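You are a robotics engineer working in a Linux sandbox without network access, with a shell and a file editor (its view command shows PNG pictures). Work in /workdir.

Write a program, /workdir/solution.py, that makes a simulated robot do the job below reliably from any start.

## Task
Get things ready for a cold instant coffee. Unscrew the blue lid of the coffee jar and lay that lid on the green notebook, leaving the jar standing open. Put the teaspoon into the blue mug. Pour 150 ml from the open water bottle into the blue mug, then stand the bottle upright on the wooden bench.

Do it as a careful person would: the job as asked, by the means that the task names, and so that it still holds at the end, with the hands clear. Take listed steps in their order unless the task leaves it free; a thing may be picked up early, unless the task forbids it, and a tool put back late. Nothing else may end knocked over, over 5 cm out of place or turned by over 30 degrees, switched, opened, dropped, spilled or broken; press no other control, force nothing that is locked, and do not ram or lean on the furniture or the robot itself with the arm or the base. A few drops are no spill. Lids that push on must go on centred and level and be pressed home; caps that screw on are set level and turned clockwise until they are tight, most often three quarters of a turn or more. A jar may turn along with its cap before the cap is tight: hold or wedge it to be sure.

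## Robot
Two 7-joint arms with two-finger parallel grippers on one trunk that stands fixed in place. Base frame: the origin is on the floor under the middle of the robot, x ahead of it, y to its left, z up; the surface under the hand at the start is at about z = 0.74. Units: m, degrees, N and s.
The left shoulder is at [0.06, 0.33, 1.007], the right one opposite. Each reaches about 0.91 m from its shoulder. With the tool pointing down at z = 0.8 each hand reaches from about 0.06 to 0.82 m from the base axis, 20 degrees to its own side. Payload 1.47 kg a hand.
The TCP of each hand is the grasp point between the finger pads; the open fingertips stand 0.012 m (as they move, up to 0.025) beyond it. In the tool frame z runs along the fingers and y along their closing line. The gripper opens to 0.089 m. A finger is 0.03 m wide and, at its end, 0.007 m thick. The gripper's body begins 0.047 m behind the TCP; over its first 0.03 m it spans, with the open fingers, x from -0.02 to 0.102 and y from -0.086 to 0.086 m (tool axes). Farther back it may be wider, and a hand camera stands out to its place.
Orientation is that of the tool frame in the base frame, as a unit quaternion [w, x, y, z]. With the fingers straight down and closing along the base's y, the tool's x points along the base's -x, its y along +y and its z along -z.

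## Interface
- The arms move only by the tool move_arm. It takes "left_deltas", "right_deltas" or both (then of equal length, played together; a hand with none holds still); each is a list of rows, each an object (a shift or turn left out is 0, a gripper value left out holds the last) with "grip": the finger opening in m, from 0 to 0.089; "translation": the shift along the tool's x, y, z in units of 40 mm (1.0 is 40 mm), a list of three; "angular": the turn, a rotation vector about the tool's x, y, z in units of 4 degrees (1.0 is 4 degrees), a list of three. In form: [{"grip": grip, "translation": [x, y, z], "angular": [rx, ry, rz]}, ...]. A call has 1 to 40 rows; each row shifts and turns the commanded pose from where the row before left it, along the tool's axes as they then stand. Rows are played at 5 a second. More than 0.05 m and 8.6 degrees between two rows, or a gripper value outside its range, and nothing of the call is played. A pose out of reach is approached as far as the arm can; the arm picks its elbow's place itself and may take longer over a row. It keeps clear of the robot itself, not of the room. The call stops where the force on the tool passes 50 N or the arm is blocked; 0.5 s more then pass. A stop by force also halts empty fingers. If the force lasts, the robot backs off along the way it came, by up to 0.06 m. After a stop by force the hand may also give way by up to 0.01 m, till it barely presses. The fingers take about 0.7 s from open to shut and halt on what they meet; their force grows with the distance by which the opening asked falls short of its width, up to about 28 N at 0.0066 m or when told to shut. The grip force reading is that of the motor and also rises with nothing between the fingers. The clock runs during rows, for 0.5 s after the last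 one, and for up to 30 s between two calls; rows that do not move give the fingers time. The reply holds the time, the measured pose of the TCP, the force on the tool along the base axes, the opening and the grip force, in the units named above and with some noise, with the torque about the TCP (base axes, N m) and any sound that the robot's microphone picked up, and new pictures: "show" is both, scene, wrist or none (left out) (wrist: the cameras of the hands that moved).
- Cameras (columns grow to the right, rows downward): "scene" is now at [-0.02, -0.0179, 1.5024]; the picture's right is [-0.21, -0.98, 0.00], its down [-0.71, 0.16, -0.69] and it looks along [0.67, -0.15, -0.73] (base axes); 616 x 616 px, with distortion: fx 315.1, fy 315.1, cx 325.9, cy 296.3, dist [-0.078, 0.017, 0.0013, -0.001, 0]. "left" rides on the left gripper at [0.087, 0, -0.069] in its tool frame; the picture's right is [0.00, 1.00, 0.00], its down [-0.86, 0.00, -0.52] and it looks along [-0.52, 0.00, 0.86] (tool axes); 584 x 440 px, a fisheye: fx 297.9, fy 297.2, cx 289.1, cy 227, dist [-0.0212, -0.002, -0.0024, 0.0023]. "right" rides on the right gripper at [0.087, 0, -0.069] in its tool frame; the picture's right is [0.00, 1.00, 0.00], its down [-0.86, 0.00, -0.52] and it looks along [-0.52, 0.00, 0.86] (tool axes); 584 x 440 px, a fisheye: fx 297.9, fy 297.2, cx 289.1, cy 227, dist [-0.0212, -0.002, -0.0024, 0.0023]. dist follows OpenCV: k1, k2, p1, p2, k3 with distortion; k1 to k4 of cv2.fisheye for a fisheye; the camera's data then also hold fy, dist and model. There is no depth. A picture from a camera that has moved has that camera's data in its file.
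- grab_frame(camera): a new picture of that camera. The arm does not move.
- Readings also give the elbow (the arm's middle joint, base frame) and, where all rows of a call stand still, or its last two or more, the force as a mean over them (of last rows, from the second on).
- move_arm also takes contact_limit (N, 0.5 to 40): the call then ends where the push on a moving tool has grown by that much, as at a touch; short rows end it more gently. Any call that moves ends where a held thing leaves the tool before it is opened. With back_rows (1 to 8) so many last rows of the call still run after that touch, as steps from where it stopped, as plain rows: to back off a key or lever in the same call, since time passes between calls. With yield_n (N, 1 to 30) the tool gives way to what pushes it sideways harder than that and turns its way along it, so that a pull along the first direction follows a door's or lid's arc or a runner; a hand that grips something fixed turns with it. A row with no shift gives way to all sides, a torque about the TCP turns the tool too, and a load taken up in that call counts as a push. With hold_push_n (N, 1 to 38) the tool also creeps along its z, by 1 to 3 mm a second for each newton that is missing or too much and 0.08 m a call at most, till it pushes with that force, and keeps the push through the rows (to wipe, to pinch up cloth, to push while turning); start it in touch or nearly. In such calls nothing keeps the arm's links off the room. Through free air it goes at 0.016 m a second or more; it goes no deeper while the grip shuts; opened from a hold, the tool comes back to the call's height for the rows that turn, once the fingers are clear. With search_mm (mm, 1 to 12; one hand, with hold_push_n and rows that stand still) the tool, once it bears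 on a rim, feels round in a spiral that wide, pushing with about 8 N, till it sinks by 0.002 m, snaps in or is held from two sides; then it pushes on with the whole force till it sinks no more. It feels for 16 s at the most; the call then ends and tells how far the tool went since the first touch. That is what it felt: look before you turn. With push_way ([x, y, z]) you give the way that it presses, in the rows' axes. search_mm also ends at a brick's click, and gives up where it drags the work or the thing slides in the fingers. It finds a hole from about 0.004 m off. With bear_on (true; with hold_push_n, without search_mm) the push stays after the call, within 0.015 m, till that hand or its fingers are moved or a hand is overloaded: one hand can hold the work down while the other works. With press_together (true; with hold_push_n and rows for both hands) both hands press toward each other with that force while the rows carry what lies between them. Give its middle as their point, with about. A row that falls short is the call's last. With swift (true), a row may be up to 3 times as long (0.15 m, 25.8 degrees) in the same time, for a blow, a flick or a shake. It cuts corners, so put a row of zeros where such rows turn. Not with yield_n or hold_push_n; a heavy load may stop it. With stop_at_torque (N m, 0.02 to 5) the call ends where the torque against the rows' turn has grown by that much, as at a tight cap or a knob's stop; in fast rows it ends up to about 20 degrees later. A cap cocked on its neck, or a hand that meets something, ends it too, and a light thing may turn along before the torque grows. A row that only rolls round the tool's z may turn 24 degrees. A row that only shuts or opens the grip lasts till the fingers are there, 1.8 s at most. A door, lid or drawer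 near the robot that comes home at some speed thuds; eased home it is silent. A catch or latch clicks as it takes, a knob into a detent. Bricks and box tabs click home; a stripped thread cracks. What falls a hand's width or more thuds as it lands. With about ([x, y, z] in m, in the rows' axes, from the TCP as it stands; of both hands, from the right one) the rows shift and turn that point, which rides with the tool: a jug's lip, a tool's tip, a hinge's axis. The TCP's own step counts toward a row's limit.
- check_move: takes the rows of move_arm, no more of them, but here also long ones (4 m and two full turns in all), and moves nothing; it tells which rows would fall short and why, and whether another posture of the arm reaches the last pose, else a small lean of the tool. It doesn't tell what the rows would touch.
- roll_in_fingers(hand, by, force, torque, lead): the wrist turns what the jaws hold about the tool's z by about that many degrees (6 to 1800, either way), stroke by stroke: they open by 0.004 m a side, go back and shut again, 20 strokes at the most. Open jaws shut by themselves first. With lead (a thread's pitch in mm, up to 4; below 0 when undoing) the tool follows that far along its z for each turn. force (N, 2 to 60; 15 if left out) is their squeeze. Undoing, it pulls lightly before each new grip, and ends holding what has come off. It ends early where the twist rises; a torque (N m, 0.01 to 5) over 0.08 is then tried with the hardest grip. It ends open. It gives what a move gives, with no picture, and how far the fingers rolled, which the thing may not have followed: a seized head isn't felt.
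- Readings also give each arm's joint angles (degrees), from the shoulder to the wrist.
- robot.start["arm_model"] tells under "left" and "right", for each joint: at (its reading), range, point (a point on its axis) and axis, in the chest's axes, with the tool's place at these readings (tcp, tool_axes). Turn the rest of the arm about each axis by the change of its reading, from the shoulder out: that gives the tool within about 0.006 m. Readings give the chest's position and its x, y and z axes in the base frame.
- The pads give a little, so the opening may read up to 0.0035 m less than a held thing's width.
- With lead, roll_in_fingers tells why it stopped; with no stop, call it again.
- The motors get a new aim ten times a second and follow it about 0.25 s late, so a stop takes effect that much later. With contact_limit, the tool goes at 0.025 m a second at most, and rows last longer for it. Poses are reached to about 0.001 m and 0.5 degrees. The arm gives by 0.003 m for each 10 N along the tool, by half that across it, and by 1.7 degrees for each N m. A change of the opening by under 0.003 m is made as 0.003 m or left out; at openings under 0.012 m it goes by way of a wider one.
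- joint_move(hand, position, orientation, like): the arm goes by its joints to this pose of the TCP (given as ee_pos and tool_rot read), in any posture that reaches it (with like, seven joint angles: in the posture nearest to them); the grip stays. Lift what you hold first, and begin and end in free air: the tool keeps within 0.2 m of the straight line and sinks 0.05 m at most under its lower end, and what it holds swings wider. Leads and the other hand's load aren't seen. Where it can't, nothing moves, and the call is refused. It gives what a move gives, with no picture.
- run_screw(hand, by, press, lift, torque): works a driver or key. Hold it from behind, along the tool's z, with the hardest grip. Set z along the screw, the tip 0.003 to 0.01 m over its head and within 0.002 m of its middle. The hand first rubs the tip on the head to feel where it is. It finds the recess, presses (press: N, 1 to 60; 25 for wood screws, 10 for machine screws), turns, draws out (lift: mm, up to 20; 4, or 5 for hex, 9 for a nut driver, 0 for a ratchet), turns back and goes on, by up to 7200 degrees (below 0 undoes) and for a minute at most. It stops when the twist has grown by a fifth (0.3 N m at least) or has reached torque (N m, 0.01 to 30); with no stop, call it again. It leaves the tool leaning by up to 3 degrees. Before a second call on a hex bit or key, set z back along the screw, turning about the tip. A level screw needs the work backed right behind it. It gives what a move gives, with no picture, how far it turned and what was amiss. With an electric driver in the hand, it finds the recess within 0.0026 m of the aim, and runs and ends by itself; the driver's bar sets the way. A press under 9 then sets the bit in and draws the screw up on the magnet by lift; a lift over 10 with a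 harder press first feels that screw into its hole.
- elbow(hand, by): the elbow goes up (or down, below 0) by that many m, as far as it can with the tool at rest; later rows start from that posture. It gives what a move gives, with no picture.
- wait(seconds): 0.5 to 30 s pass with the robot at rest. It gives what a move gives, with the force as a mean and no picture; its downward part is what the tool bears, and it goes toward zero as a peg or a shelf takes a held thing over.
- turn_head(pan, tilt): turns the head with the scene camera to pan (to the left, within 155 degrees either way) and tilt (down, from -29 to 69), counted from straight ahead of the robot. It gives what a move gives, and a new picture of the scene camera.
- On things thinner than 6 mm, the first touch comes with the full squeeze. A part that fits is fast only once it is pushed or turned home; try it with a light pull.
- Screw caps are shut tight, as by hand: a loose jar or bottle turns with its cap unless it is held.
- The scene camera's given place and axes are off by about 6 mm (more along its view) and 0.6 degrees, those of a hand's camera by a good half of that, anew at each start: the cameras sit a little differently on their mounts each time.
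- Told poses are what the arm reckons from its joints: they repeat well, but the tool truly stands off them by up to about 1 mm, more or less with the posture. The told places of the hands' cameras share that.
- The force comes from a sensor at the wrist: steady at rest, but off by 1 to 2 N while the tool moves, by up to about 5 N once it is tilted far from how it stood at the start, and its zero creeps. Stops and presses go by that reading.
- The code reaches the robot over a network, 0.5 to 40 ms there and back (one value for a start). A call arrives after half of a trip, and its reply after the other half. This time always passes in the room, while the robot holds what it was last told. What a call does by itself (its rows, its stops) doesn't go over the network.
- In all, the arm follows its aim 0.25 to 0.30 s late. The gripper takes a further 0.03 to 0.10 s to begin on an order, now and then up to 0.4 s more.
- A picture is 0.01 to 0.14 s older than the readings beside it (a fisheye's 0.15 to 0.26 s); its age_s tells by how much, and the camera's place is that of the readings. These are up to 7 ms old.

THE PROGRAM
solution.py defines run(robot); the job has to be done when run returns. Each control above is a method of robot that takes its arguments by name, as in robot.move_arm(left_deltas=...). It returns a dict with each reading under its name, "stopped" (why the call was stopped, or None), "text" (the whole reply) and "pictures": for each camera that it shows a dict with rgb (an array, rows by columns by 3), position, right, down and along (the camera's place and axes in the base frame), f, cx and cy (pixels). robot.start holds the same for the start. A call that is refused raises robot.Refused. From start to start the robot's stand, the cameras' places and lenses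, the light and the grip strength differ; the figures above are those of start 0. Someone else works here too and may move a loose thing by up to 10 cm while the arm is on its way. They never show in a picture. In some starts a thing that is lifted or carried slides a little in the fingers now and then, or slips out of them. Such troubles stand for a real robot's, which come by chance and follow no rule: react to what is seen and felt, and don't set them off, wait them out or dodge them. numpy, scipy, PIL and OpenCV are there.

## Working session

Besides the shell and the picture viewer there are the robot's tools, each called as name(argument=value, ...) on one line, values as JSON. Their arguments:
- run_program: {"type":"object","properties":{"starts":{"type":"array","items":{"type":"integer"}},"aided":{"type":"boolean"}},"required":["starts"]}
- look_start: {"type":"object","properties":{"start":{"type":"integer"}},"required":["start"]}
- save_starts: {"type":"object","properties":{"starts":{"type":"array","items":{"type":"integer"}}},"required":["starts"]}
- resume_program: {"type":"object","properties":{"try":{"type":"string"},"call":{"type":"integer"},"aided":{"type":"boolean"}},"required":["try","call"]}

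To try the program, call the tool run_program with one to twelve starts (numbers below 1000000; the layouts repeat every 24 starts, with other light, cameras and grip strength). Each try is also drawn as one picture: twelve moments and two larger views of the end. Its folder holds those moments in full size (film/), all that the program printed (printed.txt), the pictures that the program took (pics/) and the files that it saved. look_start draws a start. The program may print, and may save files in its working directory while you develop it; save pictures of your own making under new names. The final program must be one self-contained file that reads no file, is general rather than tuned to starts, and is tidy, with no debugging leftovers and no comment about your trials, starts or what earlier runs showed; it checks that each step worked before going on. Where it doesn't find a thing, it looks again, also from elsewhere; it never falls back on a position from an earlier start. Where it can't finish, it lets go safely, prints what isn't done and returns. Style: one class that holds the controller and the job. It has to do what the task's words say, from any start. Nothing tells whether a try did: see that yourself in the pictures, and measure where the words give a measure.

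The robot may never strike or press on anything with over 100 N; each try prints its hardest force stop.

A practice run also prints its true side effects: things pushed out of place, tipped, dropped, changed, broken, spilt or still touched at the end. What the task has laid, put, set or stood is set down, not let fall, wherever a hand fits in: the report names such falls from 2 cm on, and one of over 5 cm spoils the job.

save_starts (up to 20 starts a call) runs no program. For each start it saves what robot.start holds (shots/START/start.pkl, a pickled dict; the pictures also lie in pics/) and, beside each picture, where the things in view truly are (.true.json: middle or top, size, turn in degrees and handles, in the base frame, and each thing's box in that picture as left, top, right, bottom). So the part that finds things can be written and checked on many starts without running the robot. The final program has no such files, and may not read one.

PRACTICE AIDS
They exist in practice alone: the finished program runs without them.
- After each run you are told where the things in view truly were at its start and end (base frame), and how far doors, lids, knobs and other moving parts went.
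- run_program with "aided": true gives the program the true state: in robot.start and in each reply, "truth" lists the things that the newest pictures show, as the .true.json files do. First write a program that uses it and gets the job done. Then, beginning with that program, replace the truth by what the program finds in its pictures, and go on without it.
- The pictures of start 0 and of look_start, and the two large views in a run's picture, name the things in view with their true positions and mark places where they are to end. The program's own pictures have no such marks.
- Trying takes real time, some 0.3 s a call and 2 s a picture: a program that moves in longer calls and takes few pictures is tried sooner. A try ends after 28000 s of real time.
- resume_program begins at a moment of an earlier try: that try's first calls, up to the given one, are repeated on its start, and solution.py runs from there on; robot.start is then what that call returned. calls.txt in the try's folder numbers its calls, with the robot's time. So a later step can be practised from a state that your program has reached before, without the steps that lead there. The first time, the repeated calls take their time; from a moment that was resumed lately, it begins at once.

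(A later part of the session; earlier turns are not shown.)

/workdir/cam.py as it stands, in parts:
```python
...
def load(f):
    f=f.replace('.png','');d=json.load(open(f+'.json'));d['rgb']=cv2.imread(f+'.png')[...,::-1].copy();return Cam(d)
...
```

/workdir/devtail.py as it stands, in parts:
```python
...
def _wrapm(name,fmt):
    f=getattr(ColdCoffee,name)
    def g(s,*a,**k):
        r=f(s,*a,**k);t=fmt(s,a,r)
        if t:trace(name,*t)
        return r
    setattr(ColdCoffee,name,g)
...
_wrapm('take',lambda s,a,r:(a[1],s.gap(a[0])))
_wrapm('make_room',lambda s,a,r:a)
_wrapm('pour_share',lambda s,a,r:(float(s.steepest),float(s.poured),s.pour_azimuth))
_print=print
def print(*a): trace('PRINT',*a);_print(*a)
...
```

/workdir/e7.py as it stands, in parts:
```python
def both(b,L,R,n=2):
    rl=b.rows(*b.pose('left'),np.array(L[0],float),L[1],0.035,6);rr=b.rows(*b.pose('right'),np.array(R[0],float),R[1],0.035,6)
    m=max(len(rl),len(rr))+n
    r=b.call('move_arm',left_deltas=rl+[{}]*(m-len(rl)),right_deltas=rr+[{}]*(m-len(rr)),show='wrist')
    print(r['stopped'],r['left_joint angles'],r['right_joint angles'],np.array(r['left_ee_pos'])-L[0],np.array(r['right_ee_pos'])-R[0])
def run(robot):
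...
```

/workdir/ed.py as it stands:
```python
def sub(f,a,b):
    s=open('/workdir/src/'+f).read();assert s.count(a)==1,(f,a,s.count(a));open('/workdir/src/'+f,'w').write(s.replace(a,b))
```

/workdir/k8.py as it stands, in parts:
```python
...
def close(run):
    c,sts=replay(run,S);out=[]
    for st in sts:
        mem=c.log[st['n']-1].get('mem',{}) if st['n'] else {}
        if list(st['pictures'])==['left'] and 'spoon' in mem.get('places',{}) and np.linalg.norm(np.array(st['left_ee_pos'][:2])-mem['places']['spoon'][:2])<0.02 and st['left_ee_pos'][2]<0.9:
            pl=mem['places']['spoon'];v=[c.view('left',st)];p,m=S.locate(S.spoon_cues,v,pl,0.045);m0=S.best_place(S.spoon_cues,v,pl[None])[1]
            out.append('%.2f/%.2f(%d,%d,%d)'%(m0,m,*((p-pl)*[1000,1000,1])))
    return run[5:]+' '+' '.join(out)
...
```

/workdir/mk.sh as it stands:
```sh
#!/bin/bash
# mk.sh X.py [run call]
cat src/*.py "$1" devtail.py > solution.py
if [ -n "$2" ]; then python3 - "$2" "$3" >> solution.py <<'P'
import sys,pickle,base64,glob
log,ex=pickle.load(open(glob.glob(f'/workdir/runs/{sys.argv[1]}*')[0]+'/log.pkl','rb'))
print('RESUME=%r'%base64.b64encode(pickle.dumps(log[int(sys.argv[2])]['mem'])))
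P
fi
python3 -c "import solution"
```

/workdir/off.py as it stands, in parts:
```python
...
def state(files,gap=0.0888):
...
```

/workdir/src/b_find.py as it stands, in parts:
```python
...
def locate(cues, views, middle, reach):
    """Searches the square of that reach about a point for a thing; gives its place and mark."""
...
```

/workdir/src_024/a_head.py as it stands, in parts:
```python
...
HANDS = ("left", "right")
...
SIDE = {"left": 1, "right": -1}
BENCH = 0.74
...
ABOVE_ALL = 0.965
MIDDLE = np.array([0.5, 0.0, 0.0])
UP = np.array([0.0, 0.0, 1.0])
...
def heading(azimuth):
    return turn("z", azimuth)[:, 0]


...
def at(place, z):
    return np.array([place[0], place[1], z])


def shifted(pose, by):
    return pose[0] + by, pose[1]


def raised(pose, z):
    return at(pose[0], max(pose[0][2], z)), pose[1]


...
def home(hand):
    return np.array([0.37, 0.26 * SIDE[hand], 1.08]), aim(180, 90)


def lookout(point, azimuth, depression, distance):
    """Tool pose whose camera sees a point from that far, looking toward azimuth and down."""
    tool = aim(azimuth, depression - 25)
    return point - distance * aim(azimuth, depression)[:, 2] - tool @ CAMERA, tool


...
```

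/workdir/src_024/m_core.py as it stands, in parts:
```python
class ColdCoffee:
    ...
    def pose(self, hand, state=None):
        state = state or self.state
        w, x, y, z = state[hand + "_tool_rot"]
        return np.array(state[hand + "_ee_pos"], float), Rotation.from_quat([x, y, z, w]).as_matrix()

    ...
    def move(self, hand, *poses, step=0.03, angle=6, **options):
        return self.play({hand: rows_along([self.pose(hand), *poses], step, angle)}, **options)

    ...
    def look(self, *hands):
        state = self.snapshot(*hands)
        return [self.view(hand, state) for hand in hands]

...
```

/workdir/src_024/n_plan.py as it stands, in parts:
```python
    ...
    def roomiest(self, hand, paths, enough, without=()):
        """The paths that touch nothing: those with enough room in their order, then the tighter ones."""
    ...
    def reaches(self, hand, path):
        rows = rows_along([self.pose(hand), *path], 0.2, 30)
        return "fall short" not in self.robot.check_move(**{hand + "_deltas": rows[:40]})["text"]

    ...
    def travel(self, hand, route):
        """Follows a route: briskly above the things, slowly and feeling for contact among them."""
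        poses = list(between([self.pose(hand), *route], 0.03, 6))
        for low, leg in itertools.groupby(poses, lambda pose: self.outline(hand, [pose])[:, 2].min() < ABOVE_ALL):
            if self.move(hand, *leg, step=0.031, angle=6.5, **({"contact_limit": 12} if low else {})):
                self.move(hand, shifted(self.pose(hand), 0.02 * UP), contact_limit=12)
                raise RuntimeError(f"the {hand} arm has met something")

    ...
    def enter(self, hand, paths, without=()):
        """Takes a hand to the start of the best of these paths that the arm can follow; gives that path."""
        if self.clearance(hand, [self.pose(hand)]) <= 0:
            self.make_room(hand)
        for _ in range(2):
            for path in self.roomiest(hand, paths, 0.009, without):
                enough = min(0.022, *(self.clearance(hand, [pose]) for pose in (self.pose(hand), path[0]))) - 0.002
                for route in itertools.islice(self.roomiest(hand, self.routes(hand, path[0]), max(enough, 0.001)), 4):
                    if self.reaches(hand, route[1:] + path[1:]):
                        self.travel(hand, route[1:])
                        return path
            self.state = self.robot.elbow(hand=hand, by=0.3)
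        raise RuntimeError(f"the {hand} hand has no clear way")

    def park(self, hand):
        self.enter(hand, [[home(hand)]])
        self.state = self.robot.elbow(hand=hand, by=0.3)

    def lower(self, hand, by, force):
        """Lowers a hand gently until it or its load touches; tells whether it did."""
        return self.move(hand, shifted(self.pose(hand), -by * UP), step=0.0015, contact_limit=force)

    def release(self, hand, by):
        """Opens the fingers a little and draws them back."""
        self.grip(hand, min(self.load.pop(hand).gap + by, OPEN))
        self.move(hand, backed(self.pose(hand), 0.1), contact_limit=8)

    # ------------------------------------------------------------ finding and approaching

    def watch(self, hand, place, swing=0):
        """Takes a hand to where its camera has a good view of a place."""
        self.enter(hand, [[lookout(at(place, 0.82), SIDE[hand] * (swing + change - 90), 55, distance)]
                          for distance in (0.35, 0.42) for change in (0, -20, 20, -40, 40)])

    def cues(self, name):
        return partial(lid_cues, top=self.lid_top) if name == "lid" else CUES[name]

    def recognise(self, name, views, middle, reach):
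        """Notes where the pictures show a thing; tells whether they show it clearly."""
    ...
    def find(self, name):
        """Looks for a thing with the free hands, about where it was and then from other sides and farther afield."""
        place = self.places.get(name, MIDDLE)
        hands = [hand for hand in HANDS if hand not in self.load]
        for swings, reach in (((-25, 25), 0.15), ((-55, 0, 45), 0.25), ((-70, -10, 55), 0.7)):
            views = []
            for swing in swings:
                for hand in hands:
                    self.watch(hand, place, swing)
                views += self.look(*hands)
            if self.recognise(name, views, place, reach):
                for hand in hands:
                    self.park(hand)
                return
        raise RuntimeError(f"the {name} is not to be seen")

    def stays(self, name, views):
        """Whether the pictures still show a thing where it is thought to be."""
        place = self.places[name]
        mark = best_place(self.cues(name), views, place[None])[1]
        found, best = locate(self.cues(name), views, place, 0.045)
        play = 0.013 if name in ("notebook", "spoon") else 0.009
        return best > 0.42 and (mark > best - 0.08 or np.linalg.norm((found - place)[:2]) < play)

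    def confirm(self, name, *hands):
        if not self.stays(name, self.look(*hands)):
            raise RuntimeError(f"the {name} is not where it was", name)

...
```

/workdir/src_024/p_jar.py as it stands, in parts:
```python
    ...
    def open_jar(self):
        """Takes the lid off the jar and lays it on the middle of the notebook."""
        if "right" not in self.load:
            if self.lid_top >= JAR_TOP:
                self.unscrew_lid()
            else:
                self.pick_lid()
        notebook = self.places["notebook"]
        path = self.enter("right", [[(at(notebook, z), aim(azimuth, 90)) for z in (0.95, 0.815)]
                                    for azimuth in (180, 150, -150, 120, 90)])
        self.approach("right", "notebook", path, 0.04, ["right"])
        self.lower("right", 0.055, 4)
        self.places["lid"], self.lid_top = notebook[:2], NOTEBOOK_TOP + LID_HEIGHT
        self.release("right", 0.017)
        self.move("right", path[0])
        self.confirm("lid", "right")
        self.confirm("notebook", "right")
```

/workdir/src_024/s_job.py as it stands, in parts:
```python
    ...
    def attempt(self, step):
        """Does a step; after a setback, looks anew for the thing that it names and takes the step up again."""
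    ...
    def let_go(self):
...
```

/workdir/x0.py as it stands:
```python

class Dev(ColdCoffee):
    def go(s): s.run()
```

```bash
cd /workdir; python3 - <<'P'
from ed import sub
sub('n_plan.py','''        place = self.places.get(name, MIDDLE)
        hands = [hand for hand in HANDS if hand not in self.load]
        for swings, reach in (((-25, 25), 0.15), ((-55, 0, 45), 0.25), ((-70, -10, 55), 0.7)):
            views = []
            for swing in swings:
                for hand in hands:
                    self.watch(hand, place, swing)
                views += self.look(*hands)
            if self.recognise(name, views, place, reach):
                for hand in hands:
                    self.park(hand)
                return
        raise RuntimeError(f"the {name} is not to be seen")
''','''        place = self.places.get(name, MIDDLE)
        hands = [hand for hand in HANDS if hand not in self.load]
        for swings, reach in (((-25, 25), 0.15), ((-55, 0, 45), 0.25), ((-70, -10, 55), 0.7)):
            views = []
            for swing in swings:
                for hand in hands:
                    self.watch(hand, place, swing)
                views += self.look(*hands)
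            for hand in hands:
                self.park(hand)
            reach = reach if name in self.places else 0.7
            if self.recognise(name, views, place, reach):
                return
            if name == "spoon" and self.check_spoon(locate(spoon_cues, views, place, reach)[0]):
                return
        raise RuntimeError(f"the {name} is not to be seen")

    def check_spoon(self, place):
        """Takes a close look at what may be the spoon; in a shadow it is faint from afar."""
        hand = "left" if place[1] > -0.05 else "right"
        self.enter(hand, [[lookout(at(place, BENCH), SIDE[hand] * azimuth, 72, distance)]
                          for distance in (0.25, 0.32) for azimuth in (-90, -120, -60, -150)])
        return self.recognise("spoon", self.look(hand), place, 0.1)
''')
sub('n_plan.py','''        for _ in range(2):
            for path in self.roomiest(hand, paths, 0.009, without):''','''        for remedy in (None, self.raise_elbow, self.unwind):
            if remedy:
                remedy(hand)
            for path in self.roomiest(hand, paths, 0.009, without):''')
sub('n_plan.py','''            self.state = self.robot.elbow(hand=hand, by=0.3)
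        raise RuntimeError(f"the {hand} hand has no clear way")

    def park(self, hand):
        self.enter(hand, [[home(hand)]])
        self.state = self.robot.elbow(hand=hand, by=0.3)
''','''        raise RuntimeError(f"the {hand} hand has no clear way")

    def raise_elbow(self, hand):
        self.state = self.robot.elbow(hand=hand, by=0.3)

    def unwind(self, hand):
        """Takes an empty hand up and then home by the joints, into the arm's usual posture."""
        if hand in self.load:
            return
        here, (place, tool) = self.pose(hand), home(hand)
        lifts = [[here, raised(shifted(here, by * heading(azimuth)), place[2] - 0.02)]
                 for by, azimuth in ((0, 0), (0.08, 0), (0.08, 90 * SIDE[hand]), (0.08, 180))]
        for lift in self.roomiest(hand, lifts, 0.009):
            if self.reaches(hand, lift[1:]):
                self.travel(hand, lift[1:])
                self.state = self.robot.joint_move(hand=hand, position=place.tolist(), like=USUAL_POSTURE,
                                                   orientation=np.roll(Rotation.from_matrix(tool).as_quat(), 1).tolist())
                return

    def park(self, hand):
        self.enter(hand, [[home(hand)]])
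        self.raise_elbow(hand)
        if np.abs(np.subtract(self.state[hand + "_joint angles"], USUAL_POSTURE)).max() > 90:
            self.unwind(hand)
''')
sub('a_head.py','''MIDDLE =''','''USUAL_POSTURE = [25, -32, -9, 127, -5, 84, -162]
MIDDLE =''')
sub('p_jar.py','''        self.move("right", path[0])
        self.confirm("lid", "right")
''','''        self.move("right", path[0])
        self.places["lid"] = locate(self.cues("lid"), self.look("right"), notebook, 0.027)[0]
        self.confirm("lid", "right")
''')
P
python3 - <<'P'
from ed import sub
s=open('/workdir/devtail.py').read()
s=s.replace("_wrapm('make_room',lambda s,a,r:a)","_wrapm('make_room',lambda s,a,r:a)\n_wrapm('unwind',lambda s,a,r:(a[0],s.state[a[0]+'_joint angles']))\n_wrapm('check_spoon',lambda s,a,r:(r,))")
open('/workdir/devtail.py','w').write(s)
P
cat > x8.py <<'P'

class Dev(ColdCoffee):
    def go(s):
        s.attempt(s.stand_bottle);s.let_go()
P
./mk.sh x8.py 024_start10 270; ls runs/024_start10; sed -n 268,272p runs/024_start10/calls.txt | cut -c1-120
```

```text
calls.txt
film
film.png
log.pkl
pics
printed.txt
solution.py
trace.txt
268 564.7 s move_arm
269 565.7 s move_arm
270 572.5 s move_arm
271 572.5 s check_move
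272 572.5 s check_move
```

resume_program(try="024_start10", call=270)

```text
start 10: the program ran to its end; ended at 640 s after 31 calls; force stops 0; side effects: none; picture: runs/025_start10/film.png
truly, at the start (base frame, m): coffee jar middle [0.34, 0.07, 0.821], turned -90.0 degrees; teaspoon middle [0.33, 0.25, 0.747], turned -90.0 degrees; mug middle [0.35, -0.118, 0.787], turned -90.0 degrees; water bottle middle [0.54, 0.05, 0.846], turned -90.0 degrees; work bench top [0.735, 0.27, 0.74], turned -90.0 degrees; lid middle [0.34, 0.07, 0.893], turned -90.0 degrees; notebook middle [0.58, -0.13, 0.747], turned -90.0 degrees; half-built keyboard middle [0.525, 0.34, 0.75], turned -87.0 degrees; letter keycap middle [0.521, 0.411, 0.768], turned -90.0 degrees
truly, at the end (base frame, m): coffee jar middle [0.34, 0.071, 0.821], turned -86.0 degrees; teaspoon middle [0.371, -0.095, 0.81], turned -159.0 degrees; mug middle [0.35, -0.118, 0.787], turned -90.0 degrees; water bottle middle [0.541, 0.049, 0.846], turned -97.0 degrees; work bench top [0.735, 0.27, 0.74], turned -90.0 degrees; fn key socket middle [0.491, 0.272, 0.747], slid to -0.0 (shut 0.0, open 0.0); ctrl key socket middle [0.492, 0.253, 0.747], slid to -0.0 (shut 0.0, open 0.0); left key socket middle [0.493, 0.234, 0.747], slid to -0.0 (shut 0.0, open 0.0); down key socket middle [0.494, 0.215, 0.747], slid to -0.0 (shut 0.0, open 0.0); right key socket middle [0.495, 0.196, 0.747], slid to -0.0 (shut 0.0, open 0.0); half-built keyboard middle [0.525, 0.34, 0.75], turned -87.0 degrees; letter keycap middle [0.521, 0.411, 0.768], turned -90.0 degrees; letter keycap middle [0.52, 0.43, 0.768], turned -90.0 degrees; letter keycap middle [0.54, 0.417, 0.768], turned -90.0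 degrees; lid middle [0.578, -0.133, 0.767], turned -78.0 degrees; home key socket middle [0.57, 0.2, 0.747], slid to -0.0 (shut 0.0, open 0.0)
truly, parts that move: home key socket slides from 0 (shut) to 0 (open) mm: -0 at the start, -0 to -0 on the way, -0 at the end; channel down button slides from 0 (shut) to 2 (open) mm: -0 at the start, -0 to -0 on the way, -0 at the end; volume down button slides from 0 (shut) to 2 (open) mm: -0 at the start, -0 to -0 on the way, -0 at the end; right key socket slides from 0 (shut) to 0 (open) mm: -0 at the start, -0 to -0 on the way, -0 at the end; channel up button slides from 0 (shut) to 2 (open) mm: -0 at the start, -0 to -0 on the way, -0 at the end; volume up button slides from 0 (shut) to 2 (open) mm: -0 at the start, -0 to -0 on the way, -0 at the end; fn key socket slides from 0 (shut) to 0 (open) mm: -0 at the start, -0 to -0 on the way, -0 at the end; ctrl key socket slides from 0 (shut) to 0 (open) mm: -0 at the start, -0 to -0 on the way, -0 at the end
```

```bash
cd /workdir; cat runs/025_start10/trace.txt; python3 - <<'P'
from off import *
np.set_printoptions(precision=3)
log,ex=pickle.load(open('runs/025_start10/log.pkl','rb'))
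for st in log[:22]:print(st['n'],st['call'],np.array(st.get('left_ee_pos',[])),st.get('left_joint angles',''),st.get('time'),st['text'][:100].replace('\n',' ') if st['call']=='check_move' else '')
P
```

```text
13 unwind left [26.1, -32.0, -9.9, 127.3, -5.1, 84.1, -161.8]
21 STOP stopped in row 19 (right hand): the force on the tool changed by as much as was asked; the
21 lower right True [0.5406 0.0487 0.858 ]
24 locate bottle 2 0.045 [0.5416 0.0491] 0.722 [ 1. -0.]
0 start [ 0.239 -0.007  0.94 ] [-46.6, 5.0, 144.4, 169.3, 65.9, -57.4, -16.7] 572.5 
1 check_move []  None left hand would fall short: row 1, 2, 3, 4, 5 (row 1: the arm would meet the robot's body; short by 
2 check_move []  None left hand would fall short: row 4, 5, 6, 7 (row 4: joint 6, 7 at its end (1 is at the shoulder); sho
3 check_move []  None left hand would fall short: row 4, 5, 6, 7 (row 4: joint 6, 7 at its end (1 is at the shoulder); sho
4 check_move []  None left hand would fall short: row 4, 5, 6, 7, 8 (row 4: joint 6, 7 at its end (1 is at the shoulder); 
5 elbow [ 0.239 -0.007  0.94 ] [-46.6, 5.0, 144.4, 169.3, 65.9, -57.4, -16.7] 573.4 
6 check_move []  None left hand would fall short: row 1, 2, 3, 4, 5 (row 1: the arm would meet the robot's body; short by 
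7 check_move []  None left hand would fall short: row 4, 5, 6, 7 (row 4: joint 6, 7 at its end (1 is at the shoulder); sho
8 check_move []  None left hand would fall short: row 4, 5, 6, 7 (row 4: joint 6, 7 at its end (1 is at the shoulder); sho
9 check_move []  None left hand would fall short: row 4, 5, 6, 7, 8 (row 4: joint 6, 7 at its end (1 is at the shoulder); 
10 check_move []  None every row is in reach
11 move_arm [ 0.239 -0.008  0.988] [-47.8, 17.8, 148.7, 163.9, 78.3, -59.5, -37.5] 576.1 
12 move_arm [ 0.239 -0.007  1.06 ] [-48.2, 28.7, 153.0, 153.3, 91.4, -63.9, -61.0] 577.2 
13 joint_move [0.37  0.26  1.079] [26.1, -32.0, -9.9, 127.3, -5.1, 84.1, -161.8] 581.5 
14 check_move []  None every row is in reach
15 move_arm [0.37  0.26  1.081] [26.1, -31.6, -9.6, 126.6, -5.2, 84.7, -161.6] 582.2 
16 elbow [0.37  0.259 1.081] [26.1, -31.6, -9.6, 126.7, -5.2, 84.6, -161.6] 583.1 
17 check_move []  None every row is in reach
18 move_arm [0.604 0.223 0.996] [3.9, 37.1, -20.7, 75.9, 59.5, 108.5, -128.3] 586.8 
19 check_move []  None every row is in reach
20 move_arm [0.603 0.223 0.996] [3.9, 37.0, -20.7, 76.1, 59.4, 108.4, -128.3] 612.4 
21 move_arm [0.603 0.223 0.996] [3.9, 37.0, -20.7, 76.1, 59.4, 108.4, -128.3] 616.8 
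```

View /workdir/runs/025_start10/film.png

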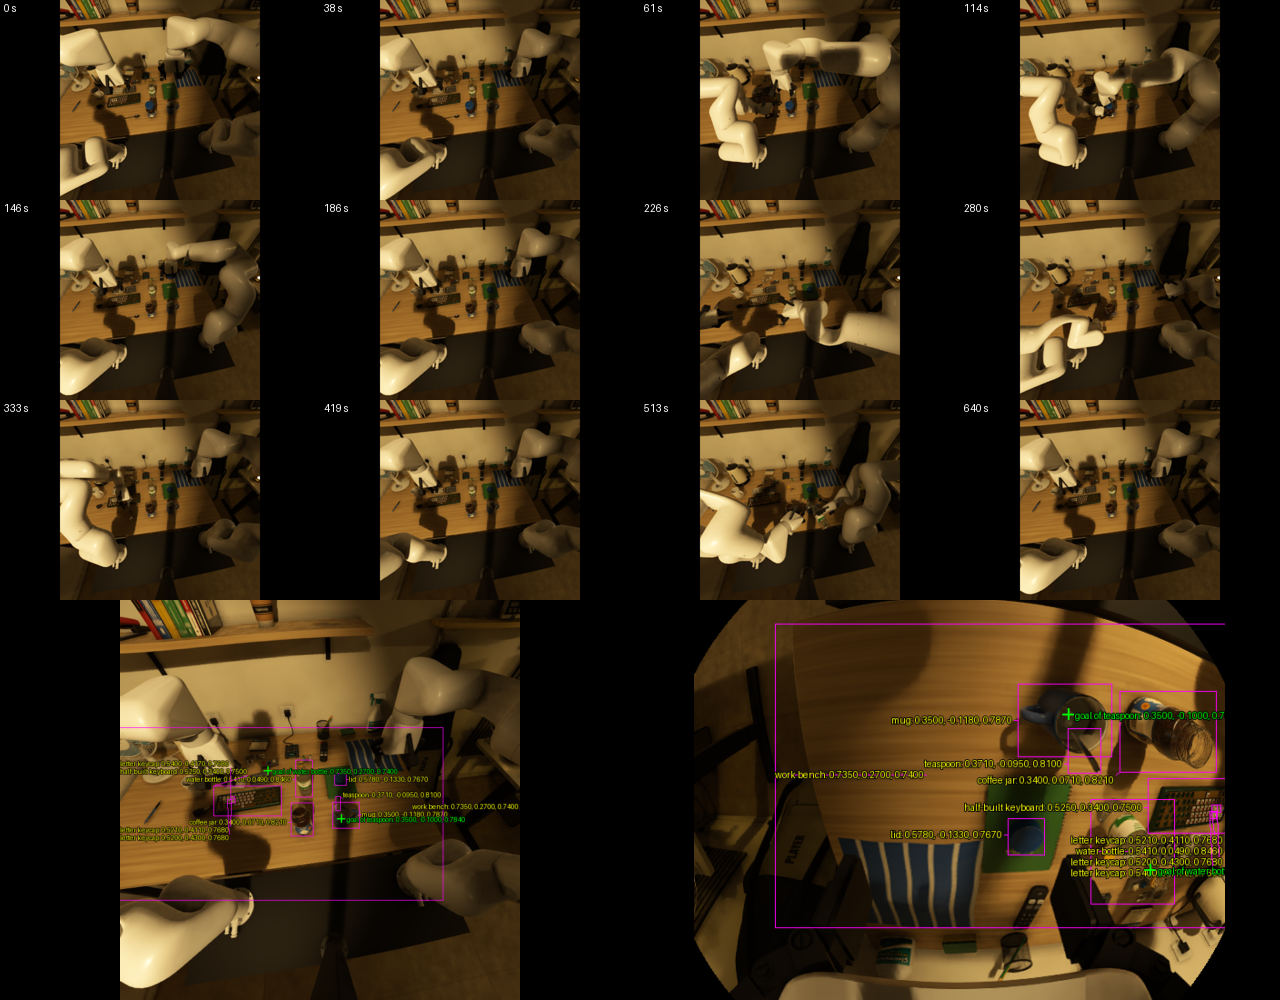

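```bash
cd /workdir; ./mk.sh x0.py
```

```text
(no output)
```

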